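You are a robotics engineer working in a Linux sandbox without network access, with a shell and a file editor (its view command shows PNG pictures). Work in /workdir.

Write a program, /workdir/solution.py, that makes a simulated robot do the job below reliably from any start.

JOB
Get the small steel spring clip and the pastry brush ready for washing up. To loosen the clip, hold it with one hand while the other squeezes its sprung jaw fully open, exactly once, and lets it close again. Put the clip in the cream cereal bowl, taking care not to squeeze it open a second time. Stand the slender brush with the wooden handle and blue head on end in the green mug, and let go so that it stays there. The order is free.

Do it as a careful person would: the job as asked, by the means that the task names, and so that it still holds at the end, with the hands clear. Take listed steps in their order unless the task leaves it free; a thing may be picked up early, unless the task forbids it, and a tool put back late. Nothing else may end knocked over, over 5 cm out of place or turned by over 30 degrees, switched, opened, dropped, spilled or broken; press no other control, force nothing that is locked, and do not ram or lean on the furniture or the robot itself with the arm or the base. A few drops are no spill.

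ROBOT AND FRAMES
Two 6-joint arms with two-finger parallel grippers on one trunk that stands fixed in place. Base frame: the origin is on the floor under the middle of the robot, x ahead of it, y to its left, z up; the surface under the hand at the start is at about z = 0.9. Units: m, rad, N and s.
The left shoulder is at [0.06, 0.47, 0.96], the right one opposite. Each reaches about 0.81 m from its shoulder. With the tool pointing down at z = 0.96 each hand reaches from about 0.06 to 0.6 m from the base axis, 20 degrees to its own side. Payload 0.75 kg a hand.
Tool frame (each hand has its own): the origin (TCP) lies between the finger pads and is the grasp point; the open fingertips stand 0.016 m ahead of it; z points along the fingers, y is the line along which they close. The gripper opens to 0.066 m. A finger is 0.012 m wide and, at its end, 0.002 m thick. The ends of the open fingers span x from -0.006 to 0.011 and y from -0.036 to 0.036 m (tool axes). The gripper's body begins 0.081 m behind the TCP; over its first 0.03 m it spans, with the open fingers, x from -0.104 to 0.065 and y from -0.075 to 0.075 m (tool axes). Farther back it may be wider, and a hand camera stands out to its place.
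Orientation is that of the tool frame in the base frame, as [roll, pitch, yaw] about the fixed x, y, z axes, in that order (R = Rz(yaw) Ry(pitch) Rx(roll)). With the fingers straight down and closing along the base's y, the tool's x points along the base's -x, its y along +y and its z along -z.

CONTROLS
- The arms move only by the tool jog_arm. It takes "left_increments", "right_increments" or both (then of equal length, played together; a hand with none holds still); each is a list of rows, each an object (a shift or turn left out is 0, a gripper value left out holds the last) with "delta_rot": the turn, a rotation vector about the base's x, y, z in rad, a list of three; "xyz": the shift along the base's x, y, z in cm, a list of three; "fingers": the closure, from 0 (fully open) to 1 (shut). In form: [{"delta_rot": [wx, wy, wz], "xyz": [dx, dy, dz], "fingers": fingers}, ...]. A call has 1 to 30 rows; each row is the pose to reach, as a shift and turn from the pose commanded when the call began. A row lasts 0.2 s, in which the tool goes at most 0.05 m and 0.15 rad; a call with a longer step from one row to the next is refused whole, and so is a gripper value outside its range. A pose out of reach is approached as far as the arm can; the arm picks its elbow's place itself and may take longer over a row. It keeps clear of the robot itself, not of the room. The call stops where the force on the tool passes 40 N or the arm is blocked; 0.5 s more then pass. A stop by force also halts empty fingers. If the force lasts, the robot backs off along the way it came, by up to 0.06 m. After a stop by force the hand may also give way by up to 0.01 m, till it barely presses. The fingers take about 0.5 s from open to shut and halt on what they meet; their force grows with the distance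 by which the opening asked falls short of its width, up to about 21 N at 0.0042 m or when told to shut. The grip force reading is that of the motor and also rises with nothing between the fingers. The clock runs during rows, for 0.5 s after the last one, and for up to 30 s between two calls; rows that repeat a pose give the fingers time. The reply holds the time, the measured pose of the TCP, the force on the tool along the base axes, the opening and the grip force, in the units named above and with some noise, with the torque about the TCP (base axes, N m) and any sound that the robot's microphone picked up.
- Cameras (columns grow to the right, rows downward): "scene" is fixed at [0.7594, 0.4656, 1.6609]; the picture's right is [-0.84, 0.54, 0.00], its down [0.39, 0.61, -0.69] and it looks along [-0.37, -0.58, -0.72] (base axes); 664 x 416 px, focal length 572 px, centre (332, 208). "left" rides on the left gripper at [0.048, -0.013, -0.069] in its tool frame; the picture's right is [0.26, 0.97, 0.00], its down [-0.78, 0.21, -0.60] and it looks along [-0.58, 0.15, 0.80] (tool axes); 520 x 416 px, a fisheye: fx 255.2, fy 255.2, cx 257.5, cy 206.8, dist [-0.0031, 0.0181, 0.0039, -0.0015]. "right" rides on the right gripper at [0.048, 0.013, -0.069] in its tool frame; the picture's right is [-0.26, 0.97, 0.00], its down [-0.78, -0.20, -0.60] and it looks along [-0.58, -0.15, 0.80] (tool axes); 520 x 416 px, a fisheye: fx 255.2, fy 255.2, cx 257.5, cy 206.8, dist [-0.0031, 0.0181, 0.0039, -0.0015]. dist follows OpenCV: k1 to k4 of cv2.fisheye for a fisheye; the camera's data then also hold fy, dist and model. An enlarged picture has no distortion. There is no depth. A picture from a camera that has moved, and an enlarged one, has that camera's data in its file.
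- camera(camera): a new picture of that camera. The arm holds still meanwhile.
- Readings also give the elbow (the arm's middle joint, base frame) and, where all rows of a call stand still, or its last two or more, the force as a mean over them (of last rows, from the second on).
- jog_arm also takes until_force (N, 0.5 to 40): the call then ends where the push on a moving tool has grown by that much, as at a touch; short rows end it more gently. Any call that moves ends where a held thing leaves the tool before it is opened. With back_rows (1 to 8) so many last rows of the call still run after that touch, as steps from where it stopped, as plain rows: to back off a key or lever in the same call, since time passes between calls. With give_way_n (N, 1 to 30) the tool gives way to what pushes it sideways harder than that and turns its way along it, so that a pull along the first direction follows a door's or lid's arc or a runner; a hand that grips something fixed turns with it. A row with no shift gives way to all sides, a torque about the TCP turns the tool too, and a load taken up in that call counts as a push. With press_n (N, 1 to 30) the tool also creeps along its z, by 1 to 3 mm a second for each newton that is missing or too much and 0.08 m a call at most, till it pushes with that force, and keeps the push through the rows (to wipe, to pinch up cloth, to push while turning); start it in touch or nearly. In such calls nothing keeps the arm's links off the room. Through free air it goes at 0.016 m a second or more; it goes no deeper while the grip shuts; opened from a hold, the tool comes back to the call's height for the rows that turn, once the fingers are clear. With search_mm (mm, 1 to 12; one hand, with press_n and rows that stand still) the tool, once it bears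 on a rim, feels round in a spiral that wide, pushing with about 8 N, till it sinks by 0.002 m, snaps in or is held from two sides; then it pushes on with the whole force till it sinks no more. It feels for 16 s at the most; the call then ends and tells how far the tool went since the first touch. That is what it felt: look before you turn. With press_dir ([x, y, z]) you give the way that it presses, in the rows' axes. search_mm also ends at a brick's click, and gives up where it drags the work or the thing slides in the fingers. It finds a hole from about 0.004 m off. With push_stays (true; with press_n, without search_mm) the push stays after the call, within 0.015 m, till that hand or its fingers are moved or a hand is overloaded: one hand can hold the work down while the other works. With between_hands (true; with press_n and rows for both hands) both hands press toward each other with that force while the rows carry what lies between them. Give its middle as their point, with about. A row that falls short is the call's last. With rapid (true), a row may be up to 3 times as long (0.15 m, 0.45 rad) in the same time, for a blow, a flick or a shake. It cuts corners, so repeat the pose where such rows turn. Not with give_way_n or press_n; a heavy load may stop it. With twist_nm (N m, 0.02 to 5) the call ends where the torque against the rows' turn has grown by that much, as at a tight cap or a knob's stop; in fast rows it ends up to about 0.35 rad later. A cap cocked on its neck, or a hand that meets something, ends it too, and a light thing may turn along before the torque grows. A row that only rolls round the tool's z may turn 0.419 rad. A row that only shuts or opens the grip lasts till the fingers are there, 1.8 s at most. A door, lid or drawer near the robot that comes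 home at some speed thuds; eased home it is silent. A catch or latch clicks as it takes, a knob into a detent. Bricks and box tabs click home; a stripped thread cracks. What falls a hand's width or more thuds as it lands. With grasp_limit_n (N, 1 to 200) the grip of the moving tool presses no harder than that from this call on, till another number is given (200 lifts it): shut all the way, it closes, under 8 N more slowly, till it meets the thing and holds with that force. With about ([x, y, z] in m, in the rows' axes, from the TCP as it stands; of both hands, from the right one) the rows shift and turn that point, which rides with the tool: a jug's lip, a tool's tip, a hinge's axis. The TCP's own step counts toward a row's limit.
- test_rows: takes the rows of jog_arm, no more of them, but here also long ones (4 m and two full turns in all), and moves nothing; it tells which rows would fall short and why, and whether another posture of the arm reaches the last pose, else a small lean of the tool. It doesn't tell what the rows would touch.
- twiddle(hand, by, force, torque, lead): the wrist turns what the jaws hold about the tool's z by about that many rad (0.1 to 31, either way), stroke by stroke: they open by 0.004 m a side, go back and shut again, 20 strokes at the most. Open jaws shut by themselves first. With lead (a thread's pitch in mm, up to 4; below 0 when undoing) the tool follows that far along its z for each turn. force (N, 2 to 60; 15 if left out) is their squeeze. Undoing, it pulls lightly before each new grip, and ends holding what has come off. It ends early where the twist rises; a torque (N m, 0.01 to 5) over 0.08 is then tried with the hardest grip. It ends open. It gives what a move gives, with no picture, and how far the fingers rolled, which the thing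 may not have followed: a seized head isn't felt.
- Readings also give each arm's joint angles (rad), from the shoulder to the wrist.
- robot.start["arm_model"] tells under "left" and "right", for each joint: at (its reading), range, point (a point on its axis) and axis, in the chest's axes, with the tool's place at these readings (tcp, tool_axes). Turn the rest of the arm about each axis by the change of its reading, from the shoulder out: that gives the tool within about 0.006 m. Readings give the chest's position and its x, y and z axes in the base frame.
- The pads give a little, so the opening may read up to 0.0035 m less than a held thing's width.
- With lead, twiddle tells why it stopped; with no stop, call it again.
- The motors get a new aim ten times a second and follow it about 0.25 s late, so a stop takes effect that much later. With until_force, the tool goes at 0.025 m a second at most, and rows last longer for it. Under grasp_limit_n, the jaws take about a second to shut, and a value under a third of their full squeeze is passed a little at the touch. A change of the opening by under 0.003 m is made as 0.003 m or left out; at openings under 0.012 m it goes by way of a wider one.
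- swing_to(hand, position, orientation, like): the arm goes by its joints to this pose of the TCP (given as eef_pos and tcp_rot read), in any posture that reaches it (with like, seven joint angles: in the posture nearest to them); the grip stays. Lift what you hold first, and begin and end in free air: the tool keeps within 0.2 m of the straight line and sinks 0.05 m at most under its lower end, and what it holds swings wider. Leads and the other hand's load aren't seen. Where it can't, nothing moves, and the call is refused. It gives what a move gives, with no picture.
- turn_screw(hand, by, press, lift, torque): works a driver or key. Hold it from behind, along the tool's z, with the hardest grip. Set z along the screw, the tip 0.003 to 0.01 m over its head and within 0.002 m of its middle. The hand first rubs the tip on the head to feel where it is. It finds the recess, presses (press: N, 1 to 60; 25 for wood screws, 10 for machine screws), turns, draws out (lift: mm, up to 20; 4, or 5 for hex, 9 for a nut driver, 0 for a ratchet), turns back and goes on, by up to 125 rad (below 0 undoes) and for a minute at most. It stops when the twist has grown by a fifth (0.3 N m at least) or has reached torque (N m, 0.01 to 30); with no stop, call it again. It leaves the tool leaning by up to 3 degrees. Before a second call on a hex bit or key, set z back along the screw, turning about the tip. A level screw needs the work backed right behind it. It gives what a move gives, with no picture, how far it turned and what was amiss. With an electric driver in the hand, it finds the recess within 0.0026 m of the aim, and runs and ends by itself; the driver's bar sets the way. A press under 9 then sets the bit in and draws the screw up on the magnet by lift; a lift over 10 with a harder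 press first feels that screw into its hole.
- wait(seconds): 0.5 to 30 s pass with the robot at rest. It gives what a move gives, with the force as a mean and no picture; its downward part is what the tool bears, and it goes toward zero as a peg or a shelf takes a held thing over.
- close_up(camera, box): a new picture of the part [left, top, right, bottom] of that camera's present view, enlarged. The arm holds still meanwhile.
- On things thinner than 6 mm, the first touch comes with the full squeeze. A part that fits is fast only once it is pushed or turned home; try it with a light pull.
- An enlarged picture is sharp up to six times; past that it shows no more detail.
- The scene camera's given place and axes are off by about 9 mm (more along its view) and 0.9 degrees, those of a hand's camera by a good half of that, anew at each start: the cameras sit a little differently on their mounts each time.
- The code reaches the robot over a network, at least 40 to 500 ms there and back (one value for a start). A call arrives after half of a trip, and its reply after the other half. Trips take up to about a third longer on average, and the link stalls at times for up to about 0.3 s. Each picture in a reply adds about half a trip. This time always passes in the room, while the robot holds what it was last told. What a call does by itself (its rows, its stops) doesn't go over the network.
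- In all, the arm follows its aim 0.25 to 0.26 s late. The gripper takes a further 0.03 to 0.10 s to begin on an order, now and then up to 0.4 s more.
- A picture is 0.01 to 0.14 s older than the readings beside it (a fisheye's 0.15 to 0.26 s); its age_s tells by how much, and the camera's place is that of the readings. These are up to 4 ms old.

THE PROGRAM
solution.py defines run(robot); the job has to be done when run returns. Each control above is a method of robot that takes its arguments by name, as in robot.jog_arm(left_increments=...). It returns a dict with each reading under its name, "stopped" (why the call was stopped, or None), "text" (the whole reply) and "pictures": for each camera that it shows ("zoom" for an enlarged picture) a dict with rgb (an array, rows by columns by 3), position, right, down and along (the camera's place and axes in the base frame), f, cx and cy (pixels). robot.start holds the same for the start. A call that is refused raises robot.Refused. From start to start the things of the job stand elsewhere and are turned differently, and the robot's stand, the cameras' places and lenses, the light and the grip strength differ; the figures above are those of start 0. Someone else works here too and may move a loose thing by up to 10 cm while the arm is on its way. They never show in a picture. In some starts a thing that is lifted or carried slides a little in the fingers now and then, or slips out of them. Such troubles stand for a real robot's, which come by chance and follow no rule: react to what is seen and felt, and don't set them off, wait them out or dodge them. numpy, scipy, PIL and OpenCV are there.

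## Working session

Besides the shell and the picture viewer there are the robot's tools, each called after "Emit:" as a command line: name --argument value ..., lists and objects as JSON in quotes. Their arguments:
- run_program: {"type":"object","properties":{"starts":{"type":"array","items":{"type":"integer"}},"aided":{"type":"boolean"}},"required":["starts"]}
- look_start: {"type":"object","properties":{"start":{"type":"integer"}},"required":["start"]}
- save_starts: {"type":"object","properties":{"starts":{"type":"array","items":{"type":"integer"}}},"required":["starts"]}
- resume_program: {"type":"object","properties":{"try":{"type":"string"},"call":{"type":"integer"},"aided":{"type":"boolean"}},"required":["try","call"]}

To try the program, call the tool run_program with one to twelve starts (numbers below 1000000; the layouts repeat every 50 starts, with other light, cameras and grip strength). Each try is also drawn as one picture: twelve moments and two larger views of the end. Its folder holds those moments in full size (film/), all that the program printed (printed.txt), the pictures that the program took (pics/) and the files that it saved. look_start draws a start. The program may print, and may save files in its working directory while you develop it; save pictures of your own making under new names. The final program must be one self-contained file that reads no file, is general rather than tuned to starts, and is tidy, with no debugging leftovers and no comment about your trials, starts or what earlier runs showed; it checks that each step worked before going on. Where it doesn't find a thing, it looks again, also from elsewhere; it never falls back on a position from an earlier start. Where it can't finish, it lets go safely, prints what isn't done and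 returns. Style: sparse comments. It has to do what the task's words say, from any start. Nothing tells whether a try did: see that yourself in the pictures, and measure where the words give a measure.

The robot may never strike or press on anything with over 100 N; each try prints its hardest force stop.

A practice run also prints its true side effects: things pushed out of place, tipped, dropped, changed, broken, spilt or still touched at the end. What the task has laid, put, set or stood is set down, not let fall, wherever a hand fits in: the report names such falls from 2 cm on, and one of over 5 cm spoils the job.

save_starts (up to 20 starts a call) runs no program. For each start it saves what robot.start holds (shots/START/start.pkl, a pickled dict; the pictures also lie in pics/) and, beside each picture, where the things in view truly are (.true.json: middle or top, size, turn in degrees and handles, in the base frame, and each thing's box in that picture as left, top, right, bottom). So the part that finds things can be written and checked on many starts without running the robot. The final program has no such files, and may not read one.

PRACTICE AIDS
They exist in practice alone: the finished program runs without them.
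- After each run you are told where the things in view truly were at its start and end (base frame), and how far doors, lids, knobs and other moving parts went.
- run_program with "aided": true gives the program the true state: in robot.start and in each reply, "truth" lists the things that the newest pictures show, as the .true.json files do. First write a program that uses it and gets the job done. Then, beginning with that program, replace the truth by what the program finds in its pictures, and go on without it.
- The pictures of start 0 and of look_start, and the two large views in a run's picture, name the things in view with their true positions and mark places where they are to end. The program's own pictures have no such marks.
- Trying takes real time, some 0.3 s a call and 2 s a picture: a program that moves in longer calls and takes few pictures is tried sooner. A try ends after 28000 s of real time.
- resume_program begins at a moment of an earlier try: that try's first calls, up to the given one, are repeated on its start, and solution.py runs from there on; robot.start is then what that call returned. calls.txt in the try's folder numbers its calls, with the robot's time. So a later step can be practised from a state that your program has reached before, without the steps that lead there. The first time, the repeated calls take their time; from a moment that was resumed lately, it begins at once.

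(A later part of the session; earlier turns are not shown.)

View /workdir/dev/m0.png

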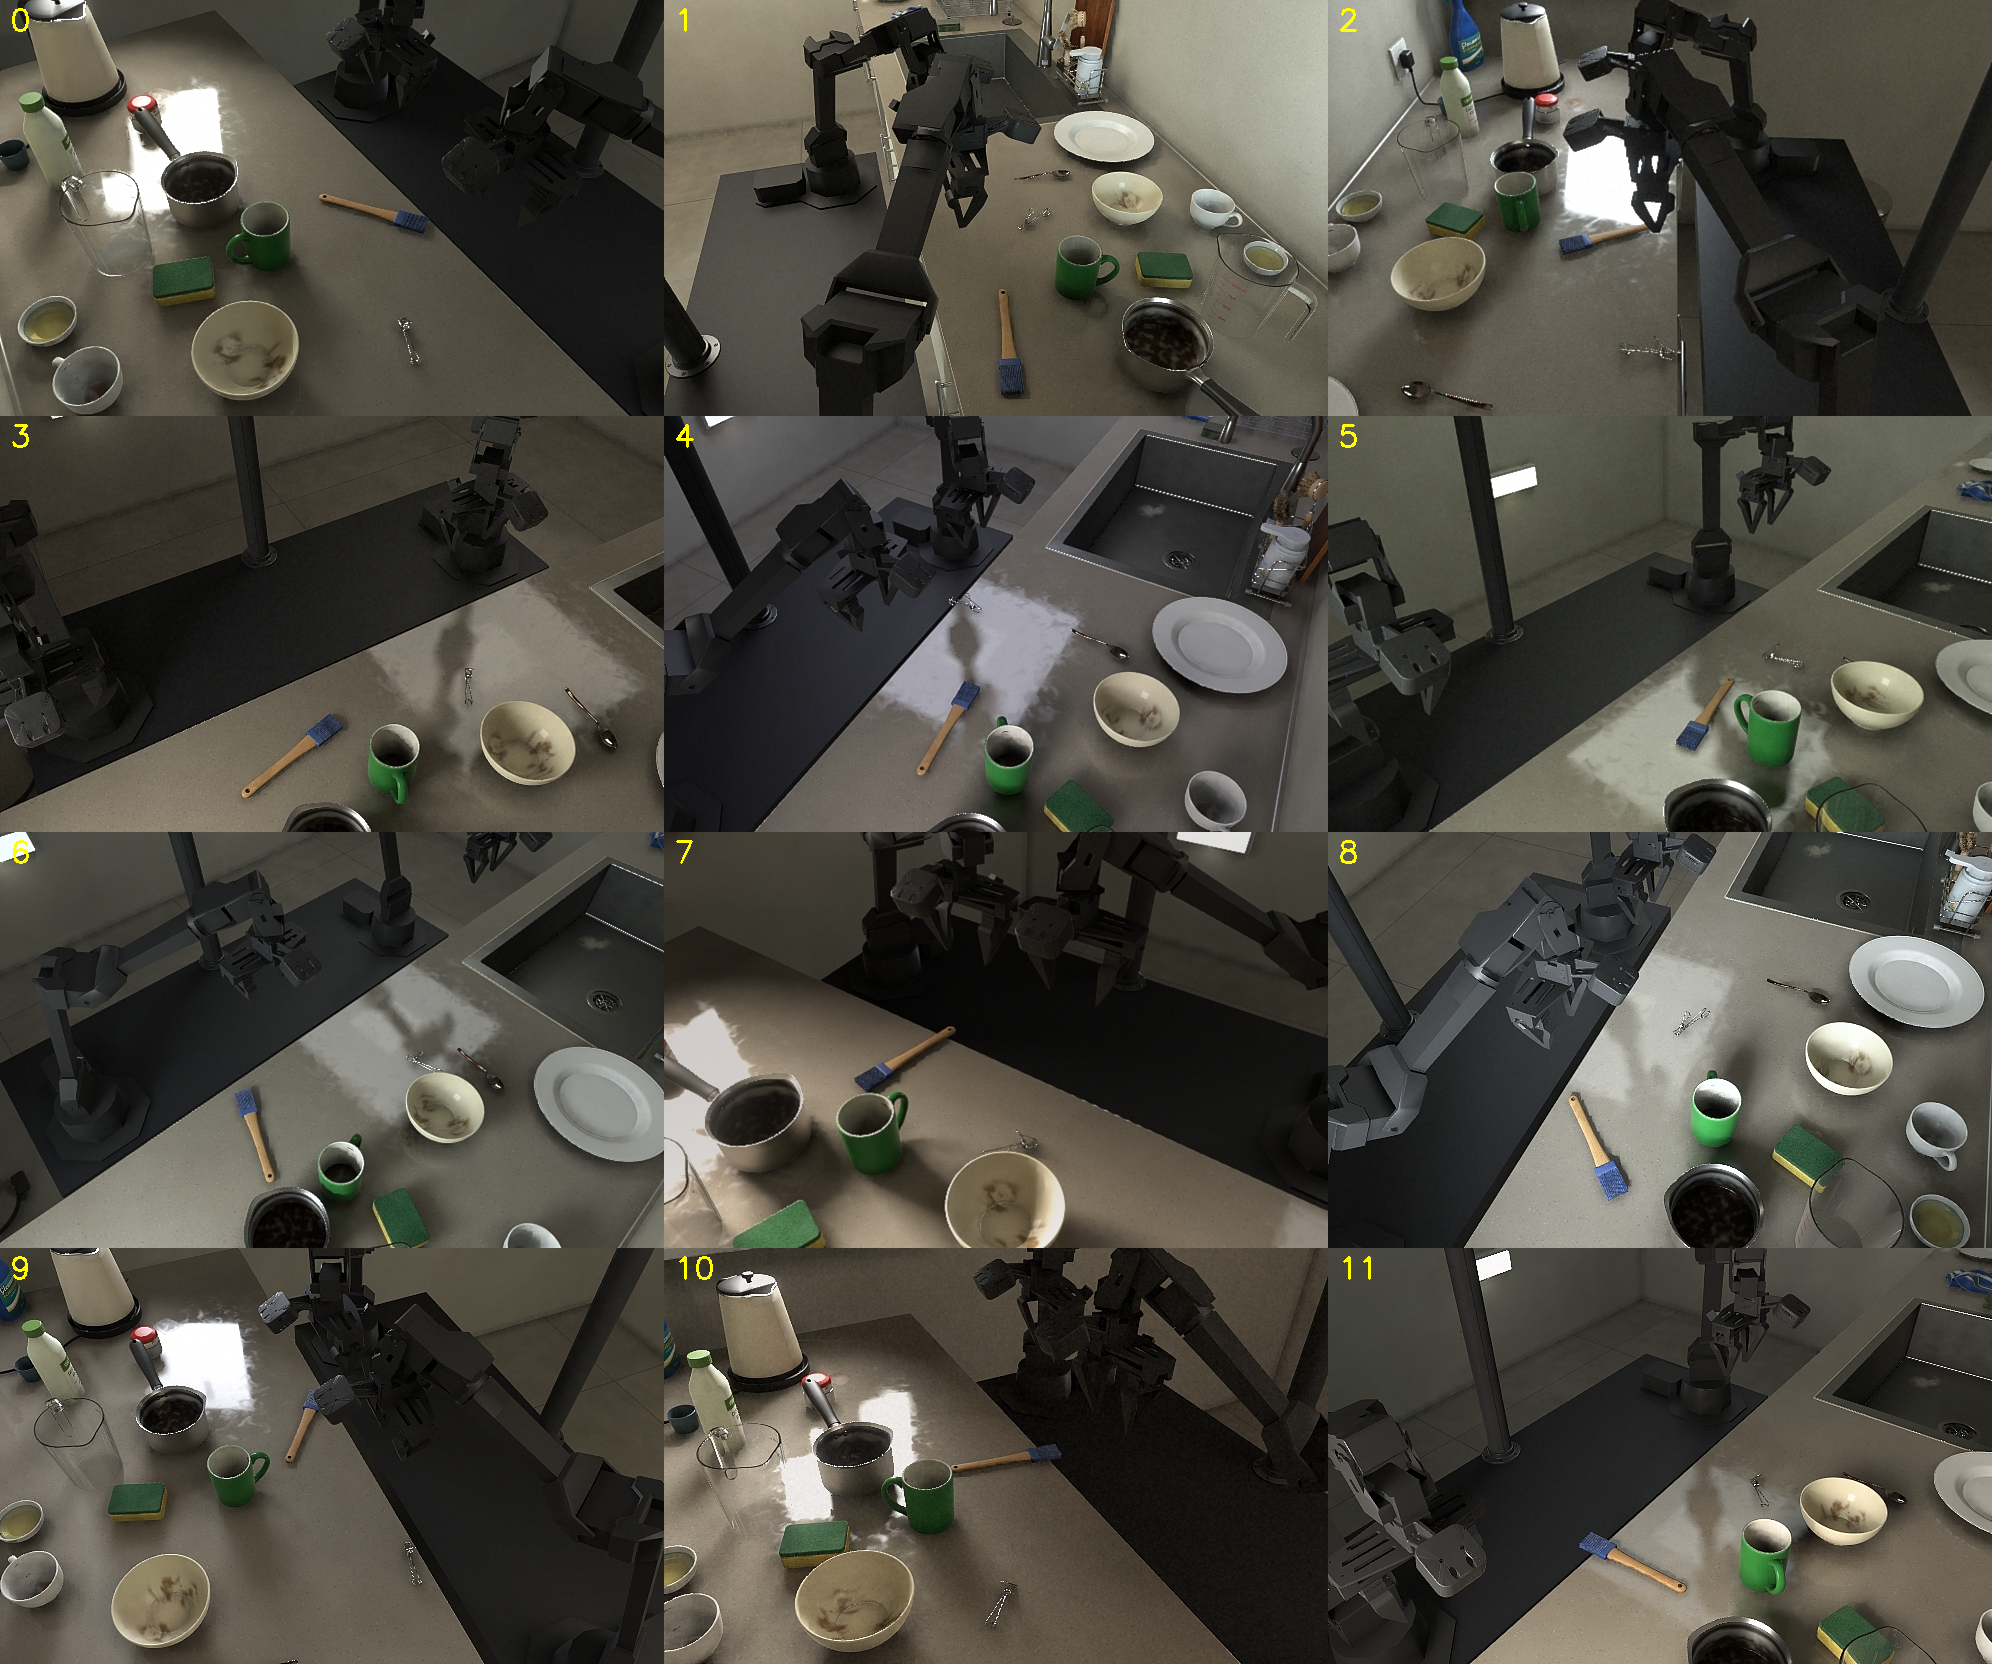

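```bash
cd /workdir; cat > solution.py <<'E'
import numpy as np, pickle
from scipy.spatial.transform import Rotation as Ro

def run(robot):
    st=robot.start
    T={t['name']:t for t in st['truth']}
    c=np.array(T['wire hanging clip']['centre'])+[0,0,0.01]
    log=[]
    def proj(p,P):
        d=P-p['position']; x,y,z=d@p['right'],d@p['down'],d@p['along']
        if p.get('model')=='fisheye':
            r=np.hypot(x,y); th=np.arctan2(r,z); k=p['dist']
            td=th*(1+k[0]*th**2+k[1]*th**4+k[2]*th**6+k[3]*th**8)
            return np.array([p['cx']+p['f']*td*x/r,p['cy']+p['fy']*td*y/r])
        return np.array([p['cx']+p['f']*x/z,p['cy']+p['f']*y/z])
    u=proj(st['pictures']['scene'],c)
    r=robot.close_up(camera='scene',box=[int(u[0]-55),int(u[1]-35),int(u[0]+55),int(u[1]+35)]); log.append(r)
    print(r['text']); print({k:v for k,v in r['pictures']['zoom'].items() if k!='rgb'}, r['pictures']['zoom']['rgb'].shape)
    cmdp=np.array(st['left_eef_pos']); cmdR=Ro.from_euler('xyz',st['left_tcp_rot'])
    def go(p,R):
        nonlocal cmdp,cmdR
        d=p-cmdp; w=(R*cmdR.inv()).as_rotvec()
        n=int(max(np.linalg.norm(d)/0.03,np.linalg.norm(w)/0.12))+1
        rows=[{'xyz':list(100*d*(i+1)/n),'delta_rot':list(w*(i+1)/n)} for i in range(n)]
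        print(robot.test_rows(left_increments=rows)['text'])
        r=robot.jog_arm(left_increments=rows)
        cmdp,cmdR=p,R
        print('cmd',p,R.as_euler('xyz')); print(r['text']); print(r.keys(), list(r.get('pictures',{})))
        return r
    D=Ro.from_euler('xyz',[np.pi,0,np.pi])
    for yaw,pitch,dist in [(0,0,0.07),(-23,0,0.05),(67,0,0.05),(-113,0,0.05),(-23,-30,0.05),(-23,30,0.06)]:
        R=Ro.from_euler('z',yaw,degrees=True)*Ro.from_euler('y',pitch,degrees=True)*D
        r=go(c-R.apply([-0.03,0,dist]),R)
        r=robot.camera(camera='left'); log.append(r)
        u=proj(r['pictures']['left'],c)
        r=robot.close_up(camera='left',box=[int(u[0]-100),int(u[1]-80),int(u[0]+100),int(u[1]+80)]); log.append(r)
        print(r['text']); print({k:v for k,v in r['pictures']['zoom'].items() if k!='rgb'}, r['pictures']['zoom']['rgb'].shape)
    pickle.dump(log,open('log.pkl','wb'))
E
```

```text
(no output)
```

Emit:
run_program --starts '[0]' --aided true

```text
start 0: the program ran to its end; ended at 21 s after 25 calls; force stops 0; side effects: none; picture: runs/004_start0/film.png
truly, at the start (base frame, m): wire hanging clip middle [0.418, 0.168, 0.906], turned -23.0 degrees; clip jaw middle [0.409, 0.145, 0.925], turned to -20.0 degrees (shut -20.0, open 24.0); used cereal bowl middle [0.643, 0.074, 0.934], turned -23.0 degrees; oil brush middle [0.305, -0.085, 0.906], turned 126.0 degrees; used mug middle [0.534, -0.099, 0.947], turned 4.0 degrees; used teaspoon middle [0.56, 0.26, 0.907], turned -10.0 degrees; burnt milk pan middle [0.565, -0.35, 0.949], turned -82.0 degrees; cutlery unit drawer middle [0.498, 0.17, 0.777], slid to 0.0 (shut 0.0, open 0.565)
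truly, at the end (base frame, m): wire hanging clip middle [0.418, 0.168, 0.906], turned -23.0 degrees; clip jaw middle [0.409, 0.145, 0.925], turned to -20.0 degrees (shut -20.0, open 24.0); used cereal bowl middle [0.643, 0.074, 0.934], turned -23.0 degrees; oil brush middle [0.305, -0.085, 0.906], turned 126.0 degrees; used teaspoon middle [0.56, 0.26, 0.907], turned -10.0 degrees; cutlery unit drawer middle [0.498, 0.17, 0.777], slid to 0.0 (shut 0.0, open 0.565); used mug middle [0.534, -0.099, 0.947], turned 4.0 degrees; sponge middle [0.665, -0.115, 0.916]; burnt milk pan middle [0.565, -0.35, 0.949], turned -82.0 degrees; greasy dinner plate middle [0.78, 0.37, 0.912], turned -90.0 degrees
truly, parts that move: clip jaw turns from -20 (shut) to 24 (open) degrees: -20 at the start, -20 to -20 on the way, -20 at the end; cutlery unit drawer slides from 0 (shut) to 565 (open) mm: 0 at the start, 0 to 0 on the way, 0 at the end
.1362, -0.339, 1.2261]
left joints allow a turn about the tool's z of: [3.665, -2.269]
chest position: [-0.0001, 0.0001, 0.9599]
chest axes: [[1.0, 0.0, 0.0], [0.0, 1.0, 0.0], [0.0, 0.0, 1.0]]
dict_keys(['stopped', 'text', 'time', 'left_eef_pos', 'left_tcp_rot', 'left_force', 'left_torque', 'left_gripper_width', 'left_grip_force', 'left_joint angles', 'left_elbow', 'right_eef_pos', 'right_tcp_rot', 'right_force', 'right_torque', 'right_gripper_width', 'right_grip_force', 'right_joint angles', 'right_elbow', "left joints allow a turn about the tool's z of", 'chest position', 'chest axes', 'truth', 'pictures']) []
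2.35 times; it has an f, cx and cy of its own
{'position': array([0.2948, 0.2097, 0.9767]), 'right': array([ 0.1745,  0.977 , -0.1228]), 'down': array([0.4403, 0.0341, 0.8972]), 'along': array([ 0.8807, -0.2106, -0.4242]), 'f': 600.6, 'cx': 321.8, 'cy': 267.8, 'age_s': 0.252} (520, 520, 3)
every row is in reach
cmd [0.42169973 0.16642956 0.98296152] [ 3.14159265 -0.52359878  2.74016693]
time: 20.3
left_eef_pos: [0.4172, 0.1694, 0.9829]
left_tcp_rot: [-3.129, -0.496, 2.737]
left_force: [-21.5, 15.9, -6.4]
left_torque: [-0.11, -0.28, 0.05]
left_gripper_width: 0.0659
left_grip_force: 0.1
left_joint angles: [0.646, 0.824, 0.0, 0.62, 0.152, 2.175, 0.298]
left_elbow: [0.2679, 0.313, 1.12]
right_eef_pos: [0.2698, -0.1061, 1.1543]
right_tcp_rot: [-3.131, -0.005, 3.141]
right_force: [-0.7, -1.0, -0.8]
right_torque: [0.08, -0.06, 0.05]
right_gripper_width: 0.0659
right_grip_force: 0.0
right_joint angles: [1.049, 0.321, 0.0, 0.806, 0.0, 2.026, 1.047]
right_elbow: [0.1362, -0.339, 1.2261]
left joints allow a turn about the tool's z of: [3.316, -2.618]
chest position: [-0.0001, 0.0001, 0.9599]
chest axes: [[1.0, 0.0, 0.0], [0.0, 1.0, 0.0], [0.0, 0.0, 1.0]]
dict_keys(['stopped', 'text', 'time', 'left_eef_pos', 'left_tcp_rot', 'left_force', 'left_torque', 'left_gripper_width', 'left_grip_force', 'left_joint angles', 'left_elbow', 'right_eef_pos', 'right_tcp_rot', 'right_force', 'right_torque', 'right_gripper_width', 'right_grip_force', 'right_joint angles', 'right_elbow', "left joints allow a turn about the tool's z of", 'chest position', 'chest axes', 'truth', 'pictures']) []
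2.32 times; it has an f, cx and cy of its own
{'position': array([0.4045, 0.162 , 1.0683]), 'right': array([0.1707, 0.9791, 0.1106]), 'down': array([ 0.9708, -0.1863,  0.151 ]), 'along': array([ 0.1686,  0.0816, -0.9824]), 'f': 593.0, 'cx': 304.7, 'cy': 312.2, 'age_s': 0.254} (520, 520, 3)
```

```bash
cd /workdir; ls -R runs/004_start0; cat runs/004_start0/calls.txt | cut -c1-200; grep -E "^cmd|left_eef|left_tcp|left_force|left_torque|times|reach|left_joint|^time" runs/004_start0/printed.txt; cd runs/004_start0; python3 -c "
import cv2,glob,numpy as np
f=sorted(glob.glob('pics/*zoom*.png')); print(f)
ims=[cv2.resize(cv2.imread(x),(640,640),interpolation=cv2.INTER_CUBIC) for x in f[1:]]
cv2.imwrite('/workdir/dev/v.png',np.vstack([np.hstack(ims[:3]),np.hstack(ims[3:6])]))
"
```

```text
runs/004_start0:
calls.txt
film
film.png
log.pkl
pics
printed.txt
solution.py

runs/004_start0/film:
00_0s.png
01_0s.png
02_8s.png
03_8s.png
04_8s.png
05_14s.png
06_14s.png
07_20s.png
08_20s.png
09_20s.png
10_21s.png
11_21s.png

runs/004_start0/pics:
000_left.json
000_left.png
000_right.json
000_right.png
000_scene.json
000_scene.png
001_zoom.json
001_zoom.png
004_left.json
004_left.png
005_zoom.json
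005_zoom.png
008_left.json
008_left.png
009_zoom.json
009_zoom.png
013_left.json
013_left.png
014_zoom.json
014_zoom.png
018_left.json
018_left.png
019_zoom.json
019_zoom.png
022_left.json
022_left.png
023_zoom.json
023_zoom.png
027_left.json
027_left.png
028_zoom.json
028_zoom.png
1 0.1 s close_up
2 0.2 s test_rows
3 2.2 s jog_arm
4 2.3 s camera
5 2.4 s close_up
6 2.5 s test_rows
7 4.0 s jog_arm
8 4.0 s camera
9 4.1 s close_up
10 4.2 s test_rows
11 7.6 s jog_arm
12 7.7 s camera
13 7.8 s close_up
14 7.9 s test_rows
15 13.9 s jog_arm
16 13.9 s camera
17 14.1 s close_up
18 14.2 s test_rows
19 17.6 s jog_arm
20 17.7 s camera
21 17.8 s close_up
22 17.9 s test_rows
23 20.3 s jog_arm
24 20.4 s camera
25 20.5 s close_up
5.94 times; it has an f, cx and cy of its own
every row is in reach
cmd [0.388 0.168 0.986] [3.14159265 0.         3.14159265]
time: 2.2
left_eef_pos: [0.3836, 0.1698, 0.9914]
left_tcp_rot: [-3.135, 0.007, 3.14]
left_force: [1.3, -2.7, 5.8]
left_torque: [0.22, 0.33, 0.07]
left_joint angles: [0.749, 0.286, 0.0, 1.417, 0.0, 1.428, 0.745]
dict_keys(['stopped', 'text', 'time', 'left_eef_pos', 'left_tcp_rot', 'left_force', 'left_torque', 'left_gripper_width', 'left_grip_force', 'left_joint angles', 'left_elbow', 'right_eef_pos', 'right_tcp_rot', 'right_force', 'right_torque', 'right_gripper_width', 'right_grip_force', 'right_joint angles', 'right_elbow', "left joints allow a turn about the tool's z of", 'chest position', 'chest axes', 'truth', 'pictures']) []
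2.28 times; it has an f, cx and cy of its own
every row is in reach
cmd [0.39038485 0.17972193 0.966     ] [3.14159265 0.         2.74016693]
time: 4.0
left_eef_pos: [0.3875, 0.1814, 0.9691]
left_tcp_rot: [-3.129, 0.0, 2.744]
left_force: [1.0, 0.1, 3.3]
left_torque: [0.12, 0.18, 0.01]
left_joint angles: [0.717, 0.288, 0.0, 1.491, 0.012, 1.361, 0.316]
dict_keys(['stopped', 'text', 'time', 'left_eef_pos', 'left_tcp_rot', 'left_force', 'left_torque', 'left_gripper_width', 'left_grip_force', 'left_joint angles', 'left_elbow', 'right_eef_pos', 'right_tcp_rot', 'right_force', 'right_torque', 'right_gripper_width', 'right_grip_force', 'right_joint angles', 'right_elbow', "left joints allow a turn about the tool's z of", 'chest position', 'chest axes', 'truth', 'pictures']) []
2.33 times; it has an f, cx and cy of its own
every row is in reach
cmd [0.40627807 0.14038485 0.966     ] [-3.14159265  0.         -1.97222205]
time: 7.6
left_eef_pos: [0.4034, 0.1449, 0.9667]
left_tcp_rot: [-3.136, 0.014, -1.974]
left_force: [-12.1, 12.9, -5.5]
left_torque: [-0.37, -0.24, -0.05]
left_joint angles: [0.764, 0.417, 0.0, 1.3, -0.014, 1.424, 1.934]
dict_keys(['stopped', 'text', 'time', 'left_eef_pos', 'left_tcp_rot', 'left_force', 'left_torque', 'left_gripper_width', 'left_grip_force', 'left_joint angles', 'left_elbow', 'right_eef_pos', 'right_tcp_rot', 'right_force', 'right_torque', 'right_gripper_width', 'right_grip_force', 'right_joint angles', 'right_elbow', "left joints allow a turn about the tool's z of", 'chest position', 'chest axes', 'truth', 'pictures']) []
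2.30 times; it has an f, cx and cy of its own
every row is in reach
cmd [0.42972193 0.19561515 0.966     ] [3.14159265 0.         1.1693706 ]
time: 13.9
left_eef_pos: [0.4275, 0.1964, 0.9543]
left_tcp_rot: [-3.088, 0.002, 1.178]
left_force: [8.4, -6.1, -2.6]
left_torque: [-0.21, -0.33, 0.03]
left_joint angles: [0.634, 0.41, 0.0, 1.354, 0.014, 1.429, -1.333]
dict_keys(['stopped', 'text', 'time', 'left_eef_pos', 'left_tcp_rot', 'left_force', 'left_torque', 'left_gripper_width', 'left_grip_force', 'left_joint angles', 'left_elbow', 'right_eef_pos', 'right_tcp_rot', 'right_force', 'right_torque', 'right_gripper_width', 'right_grip_force', 'right_joint angles', 'right_elbow', "left joints allow a turn about the tool's z of", 'chest position', 'chest axes', 'truth', 'pictures']) []
2.37 times; it has an f, cx and cy of its own
every row is in reach
cmd [0.37107196 0.18791977 0.94430127] [3.14159265 0.52359878 2.74016693]
time: 17.6
left_eef_pos: [0.3693, 0.1918, 0.9375]
left_tcp_rot: [-3.142, 0.502, 2.738]
left_force: [9.0, -10.4, -0.5]
left_torque: [0.27, 0.2, 0.15]
left_joint angles: [0.829, 0.017, 0.0, 2.063, -0.346, 0.625, 0.661]
dict_keys(['stopped', 'text', 'time', 'left_eef_pos', 'left_tcp_rot', 'left_force', 'left_torque', 'left_gripper_width', 'left_grip_force', 'left_joint angles', 'left_elbow', 'right_eef_pos', 'right_tcp_rot', 'right_force', 'right_torque', 'right_gripper_width', 'right_grip_force', 'right_joint angles', 'right_elbow', "left joints allow a turn about the tool's z of", 'chest position', 'chest axes', 'truth', 'pictures']) []
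2.35 times; it has an f, cx and cy of its own
every row is in reach
cmd [0.42169973 0.16642956 0.98296152] [ 3.14159265 -0.52359878  2.74016693]
time: 20.3
left_eef_pos: [0.4172, 0.1694, 0.9829]
left_tcp_rot: [-3.129, -0.496, 2.737]
left_force: [-21.5, 15.9, -6.4]
left_torque: [-0.11, -0.28, 0.05]
left_joint angles: [0.646, 0.824, 0.0, 0.62, 0.152, 2.175, 0.298]
dict_keys(['stopped', 'text', 'time', 'left_eef_pos', 'left_tcp_rot', 'left_force', 'left_torque', 'left_gripper_width', 'left_grip_force', 'left_joint angles', 'left_elbow', 'right_eef_pos', 'right_tcp_rot', 'right_force', 'right_torque', 'right_gripper_width', 'right_grip_force', 'right_joint angles', 'right_elbow', "left joints allow a turn about the tool's z of", 'chest position', 'chest axes', 'truth', 'pictures']) []
2.32 times; it has an f, cx and cy of its own
['pics/001_zoom.png', 'pics/005_zoom.png', 'pics/009_zoom.png', 'pics/014_zoom.png', 'pics/019_zoom.png', 'pics/023_zoom.png', 'pics/028_zoom.png']
```

View /workdir/dev/v.png

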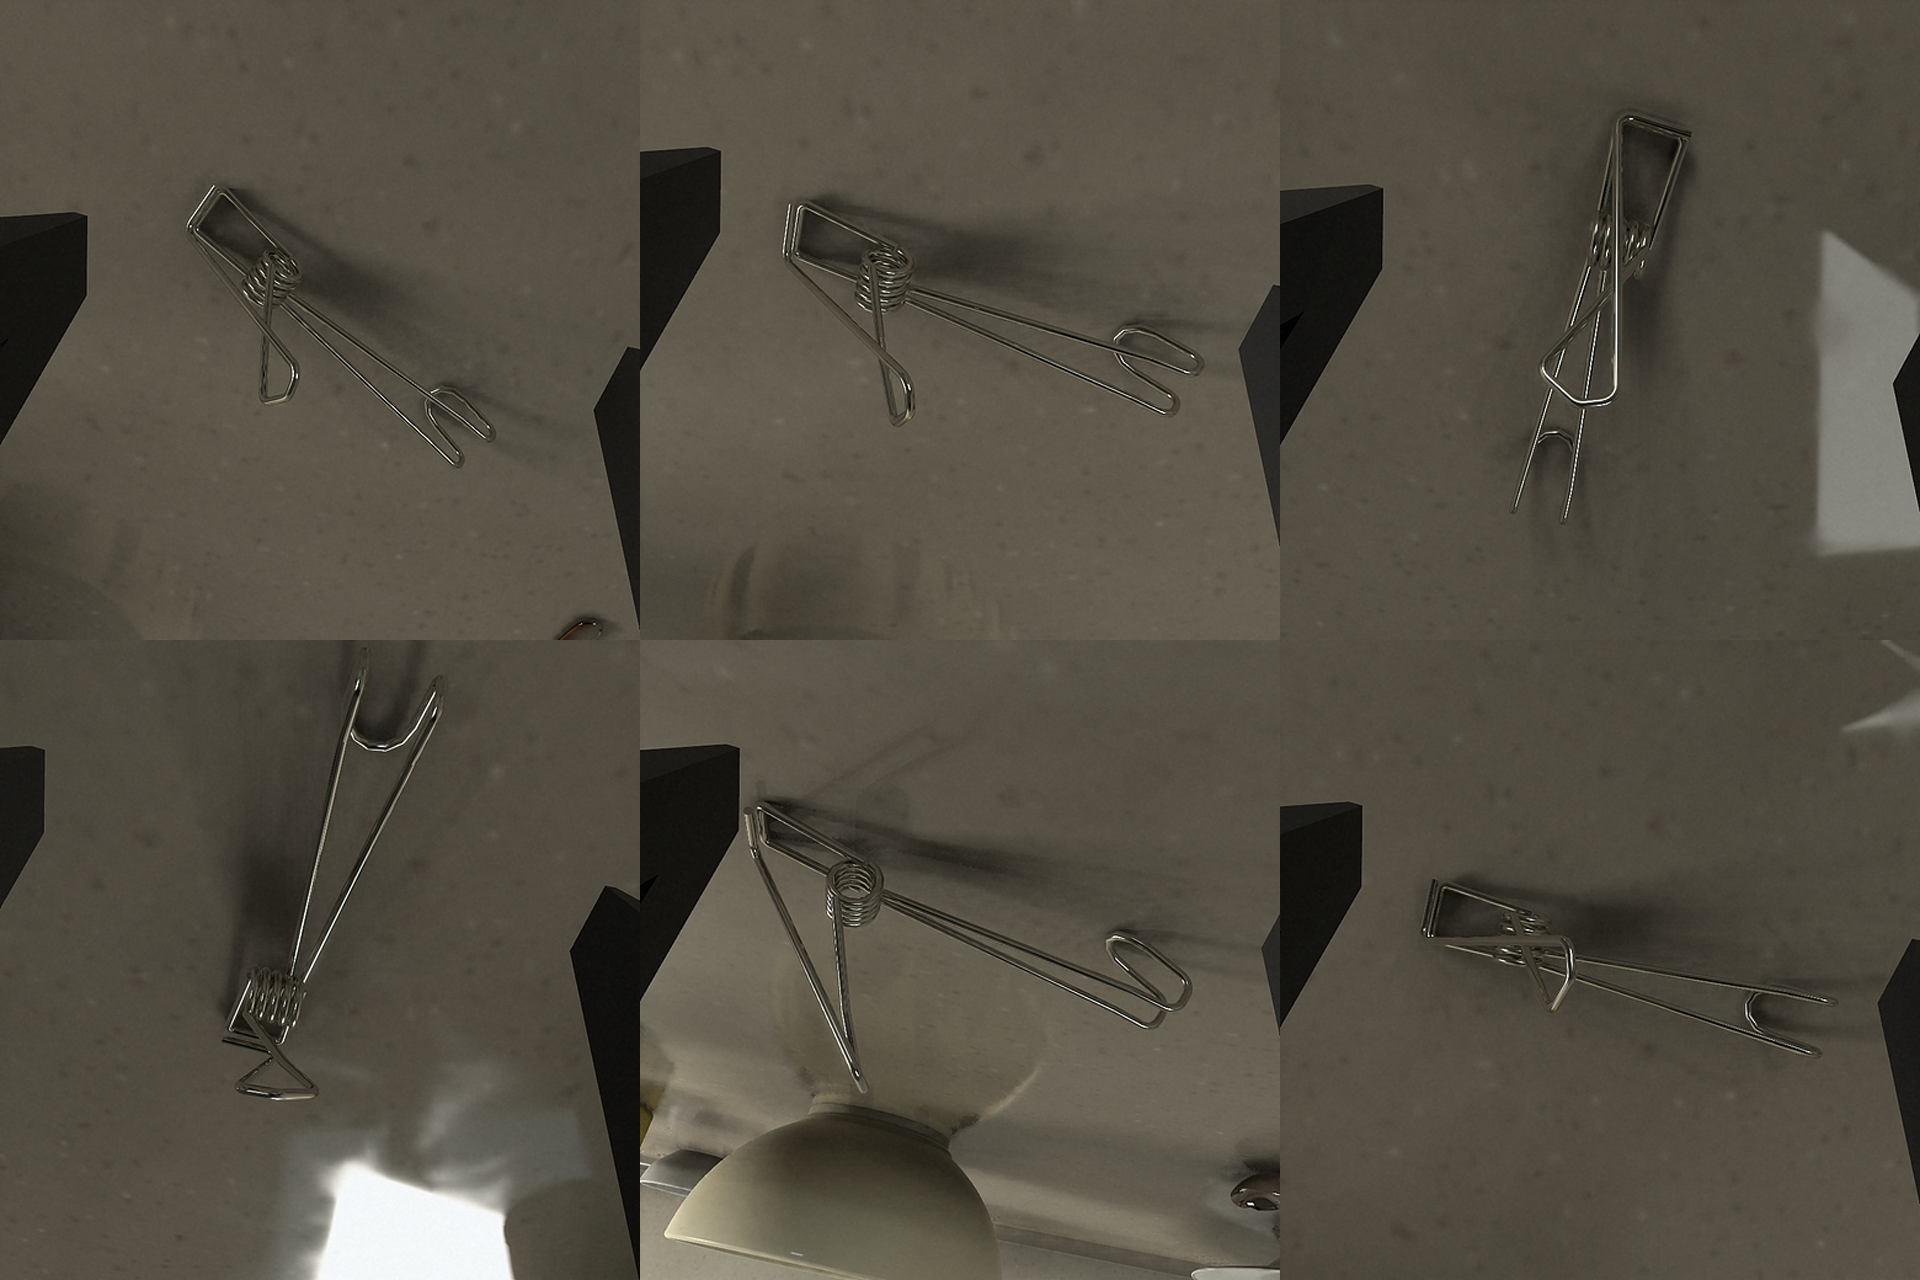

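```bash
cd /workdir/runs/004_start0; cat > /workdir/dev/viz.py <<'E'
import cv2,numpy as np
def crop(im,box,s,grid=20):
    x0,y0,x1,y1=box
    M=np.array([[s,0,-x0*s],[0,s,-y0*s]],float)
    o=cv2.warpAffine(im,M,(int((x1-x0)*s),int((y1-y0)*s)),flags=cv2.INTER_CUBIC)
    if grid:
        for x in range((x0//grid+1)*grid,x1,grid):
            X=int((x-x0)*s); cv2.line(o,(X,0),(X,8),(0,255,255),1); cv2.putText(o,str(x),(X-12,20),0,0.4,(0,255,255),1)
            for y in range((y0//grid+1)*grid,y1,grid): cv2.circle(o,(X,int((y-y0)*s)),1,(0,255,255),-1)
        for y in range((y0//grid+1)*grid,y1,grid):
            Y=int((y-y0)*s); cv2.putText(o,str(y),(2,Y+4),0,0.4,(0,255,255),1)
    return o
def gam(im,g=0.7): return (255*(im/255.)**g).astype(np.uint8)
def tile(ims,n,size=None):
    if size: ims=[cv2.resize(i,size,interpolation=cv2.INTER_AREA) for i in ims]
    h=max(i.shape[0] for i in ims); w=max(i.shape[1] for i in ims)
    ims=[cv2.copyMakeBorder(i,0,h-i.shape[0],0,w-i.shape[1],cv2.BORDER_CONSTANT) for i in ims]
    while len(ims)%n: ims.append(np.zeros_like(ims[0]))
    return np.vstack([np.hstack(ims[i:i+n]) for i in range(0,len(ims),n)])
E
python3 -c "
import sys; sys.path.insert(0,'/workdir/dev')
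from viz import *
a=crop(gam(cv2.imread('pics/023_zoom.png')),(70,110,470,380),2.4)
b=crop(gam(cv2.imread('pics/009_zoom.png')),(90,120,490,390),2.4)
c=crop(gam(cv2.imread('pics/028_zoom.png')),(90,130,490,400),2.4)
d=gam(cv2.imread('pics/008_left.png'),0.5)
cv2.imwrite('/workdir/dev/v.png',tile([a,b,c,cv2.resize(d,None,fx=1.55,fy=1.55)],2))
"
```

```text
(no output)
```

View /workdir/dev/v.png

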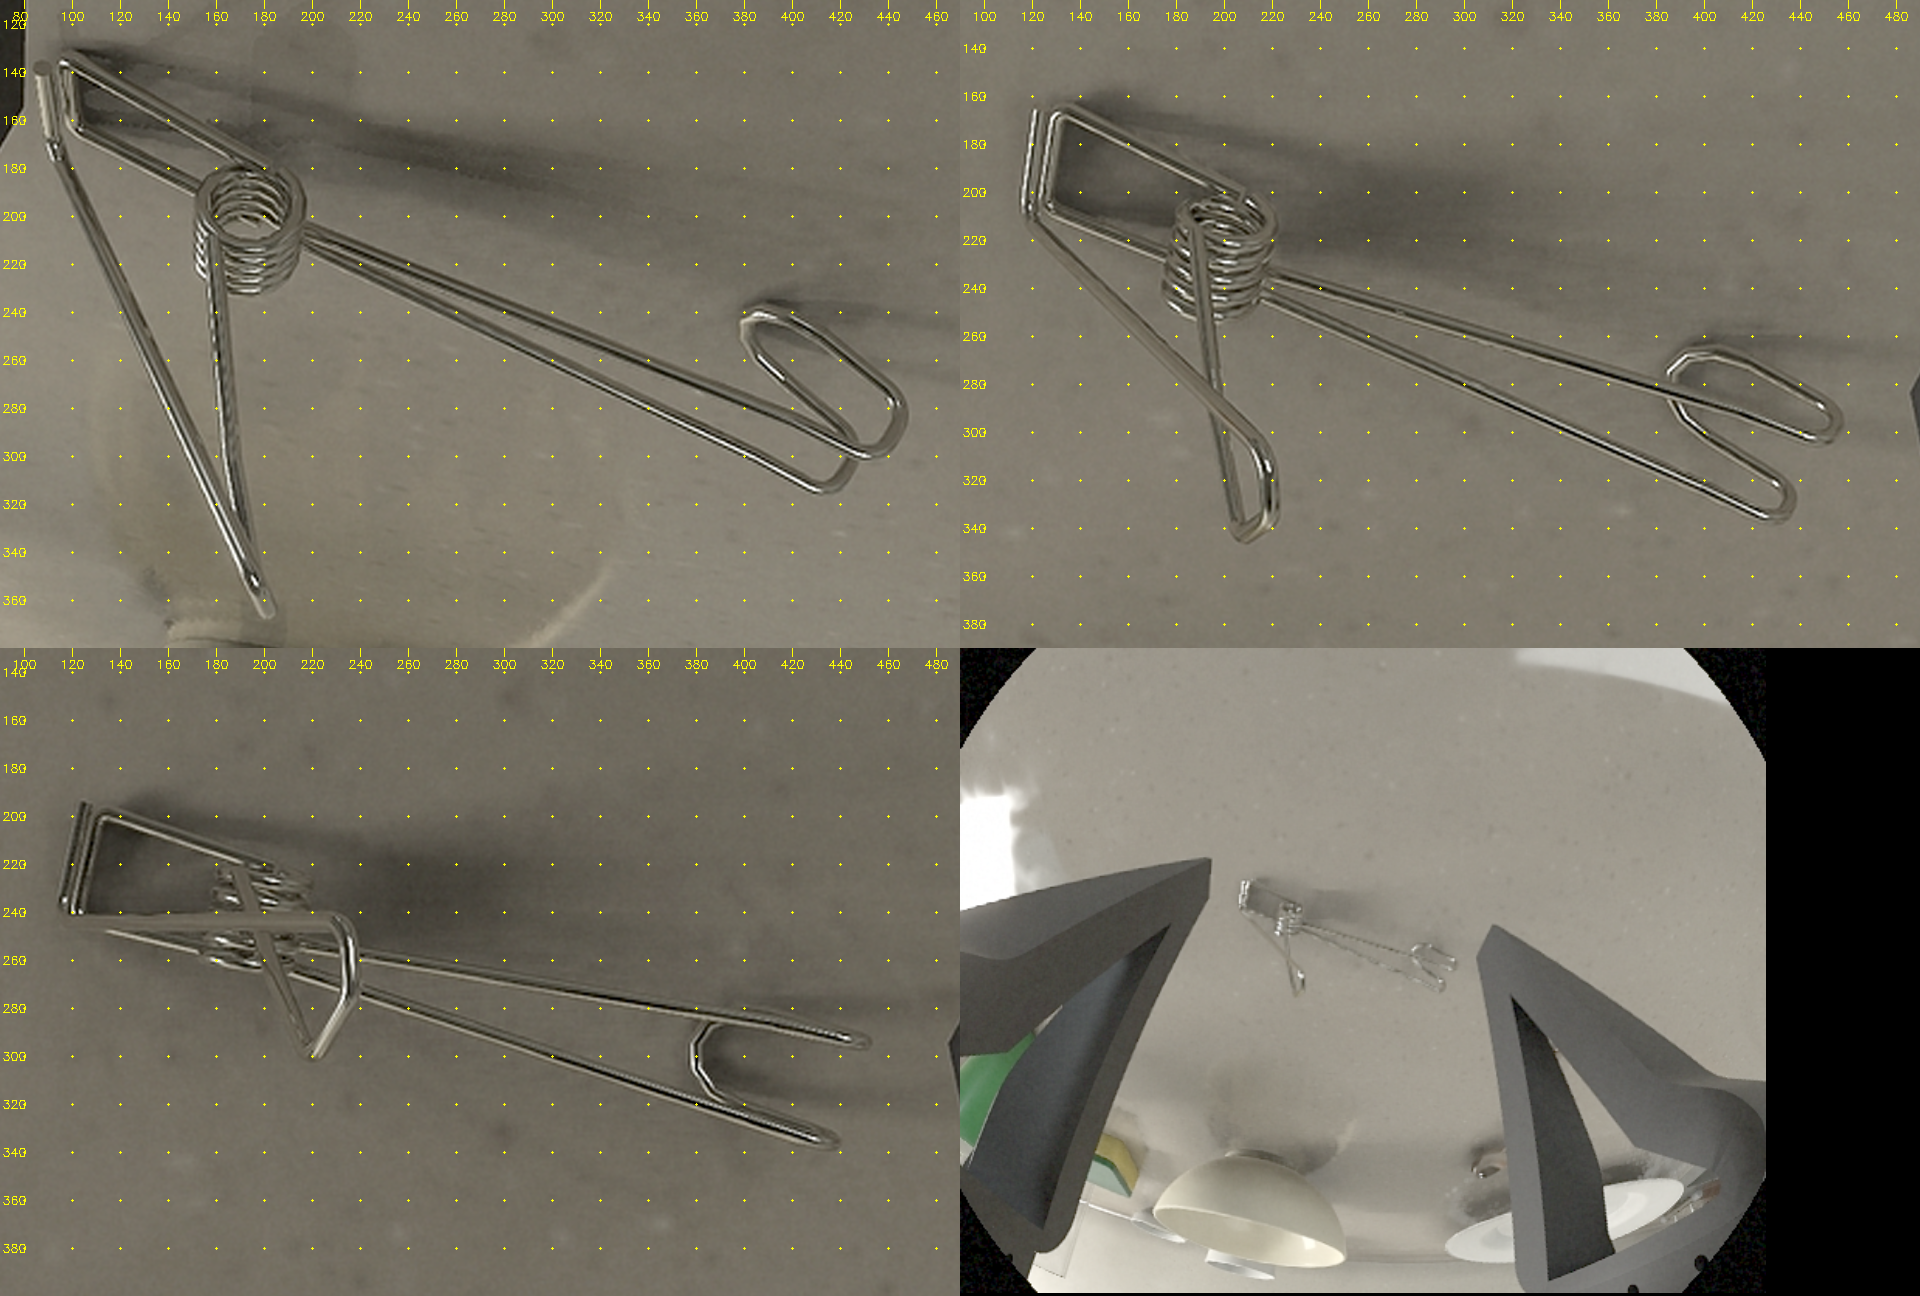

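View /workdir/runs/004_start0/film.png

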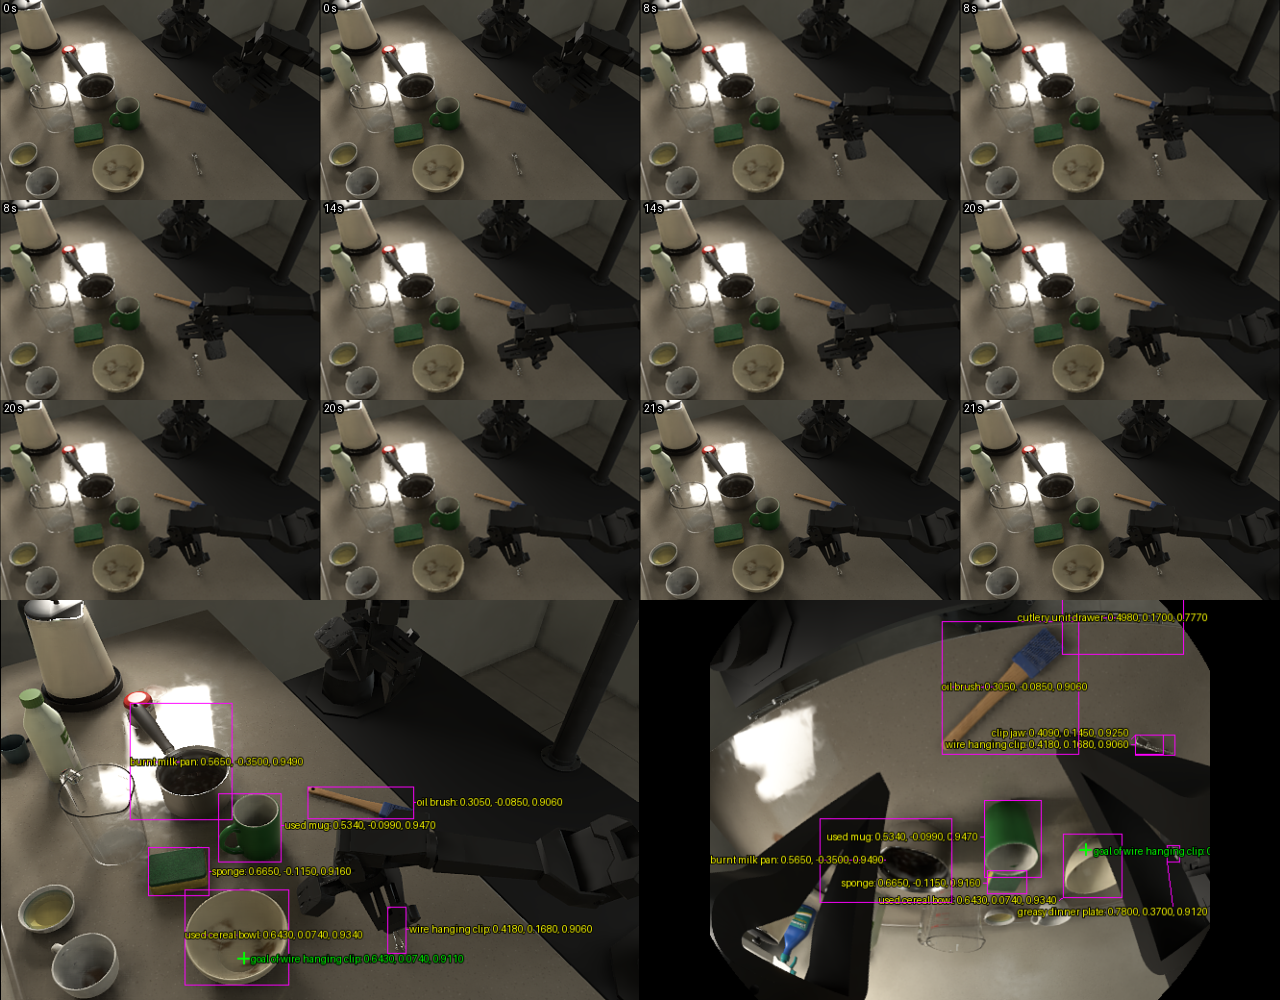

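```bash
cd /workdir/dev; cat > ba0.py <<'E'
import pickle,numpy as np,cv2
from scipy.spatial.transform import Rotation as Ro
from scipy.optimize import least_squares
np.set_printoptions(precision=2,suppress=True,linewidth=160)
log=pickle.load(open('../runs/004_start0/log.pkl','rb'))
Z=[r['pictures']['zoom'] for r in log if 'zoom' in r['pictures']][1:]
print([k for k in log[1]],[k for k in log[2]])
idx={5:0,9:1,14:2,19:3,23:4,28:5}
K={'A':{23:(97,134),9:(132,166),28:(133,200),5:(180,157),14:(329,114)},
'B':{23:(101,163),9:(126,207),28:(122,243),5:(159,182)},
'C':{23:(88,137),9:(122,164),28:(126,194),5:(172,151),14:(333,108),19:(180,326)},
'D':{23:(93,173),9:(118,209),28:(116,242),5:(154,185),14:(278,95)},
'E':{23:(177,352),9:(217,307),28:(232,244),5:(240,301),14:(271,323),19:(194,365)},
'F':{23:(181,364),9:(219,334),28:(235,272),5:(236,323),14:(242,327),19:(225,372)},
'G':{9:(207,342),28:(220,299),5:(214,326),14:(214,301),19:(257,366)},
'H':{23:(436,299),9:(452,301),28:(447,293),5:(400,355),14:(231,422)},
'I':{23:(417,313),9:(434,334),28:(434,335),5:(374,376),14:(189,415)},
'J':{23:(381,246),9:(388,274),28:(380,302),5:(351,322),14:(224,352),19:(307,88)}}
O=np.array([0.408,0.148,0.9]); Rc=Ro.from_euler('z',67.3,degrees=True).as_matrix()
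names=list(K)
def unpack(x):
    P=x[:30].reshape(10,3); C=x[30:].reshape(6,6); return P,C
def cam(i,c):
    z=Z[i]; R=Ro.from_rotvec(np.radians(c[:3])).as_matrix()@np.c_[z['right'],z['down'],z['along']]
    return z['position']+c[3:]/1000,R
def pr(i,c,P):
    p,R=cam(i,c); z=Z[i]; d=(O+np.atleast_2d(P)/1000@Rc.T-p)@R
    return np.c_[z['cx']+z['f']*d[:,0]/d[:,2],z['cy']+z['f']*d[:,1]/d[:,2]]
def res(x):
    P,C=unpack(x); r=[]
    for n,p in zip(names,P):
        for v,uv in K[n].items(): r+=list(pr(idx[v],C[idx[v]],p)[0]-uv)
    r+=list((C[:,:3]/4).ravel())+list((C[:,3:]/6).ravel())
    r+=[(P[0,2]-.8)*5,(P[1,2]-.8)*5,(P[9,2]-.8)*5,(P[0,1]+P[1,1])*5,(P[7,1]+P[8,1])*5]
    return np.array(r)
x0=np.zeros(66); x0[:30]=np.array([[-18,5,1],[-18,-5,1],[-19,5,2],[-19,-5,2],[8,5,36],[8,0,38],[8,-5,36],[55,5,12],[55,-5,12],[45,0,1]]).ravel()
s=least_squares(res,x0); P,C=unpack(s.x)
if __name__=='__main__':
    print(np.sqrt(np.mean(s.fun**2)))
    for n,p in zip(names,P): print(n,p)
    print(C)
E
python3 ba0.py
```

```text
['stopped', 'text', 'taken', 'truth', 'pictures'] ['stopped', 'text', '2.28 times; it has an f, cx and cy of its own', 'truth', 'pictures']
0.863946904454474
A [-21.03   5.91   0.83]
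B [-20.96  -5.89   0.71]
C [-22.92   6.47   2.61]
D [-21.89  -5.94   3.67]
E [10.05  4.07 43.92]
F [12.06 -1.32 45.05]
G [10.44 -8.02 40.67]
H [65.56  5.83 15.  ]
I [66.05 -5.85 14.67]
J [52.09 -1.66  0.85]
[[-3.32  0.59  3.28 -2.42  0.66  2.26]
 [-3.29  1.24  3.75 -0.18 -0.72 -0.58]
 [-3.22  1.12  3.91 -0.85  1.76  2.07]
 [-2.92  0.12  5.06 -5.25 -0.47 -4.64]
 [-3.36  2.35  4.28 -1.38 -2.07  2.56]
 [-2.87  0.83  3.58  0.78  4.72 -1.6 ]]
```

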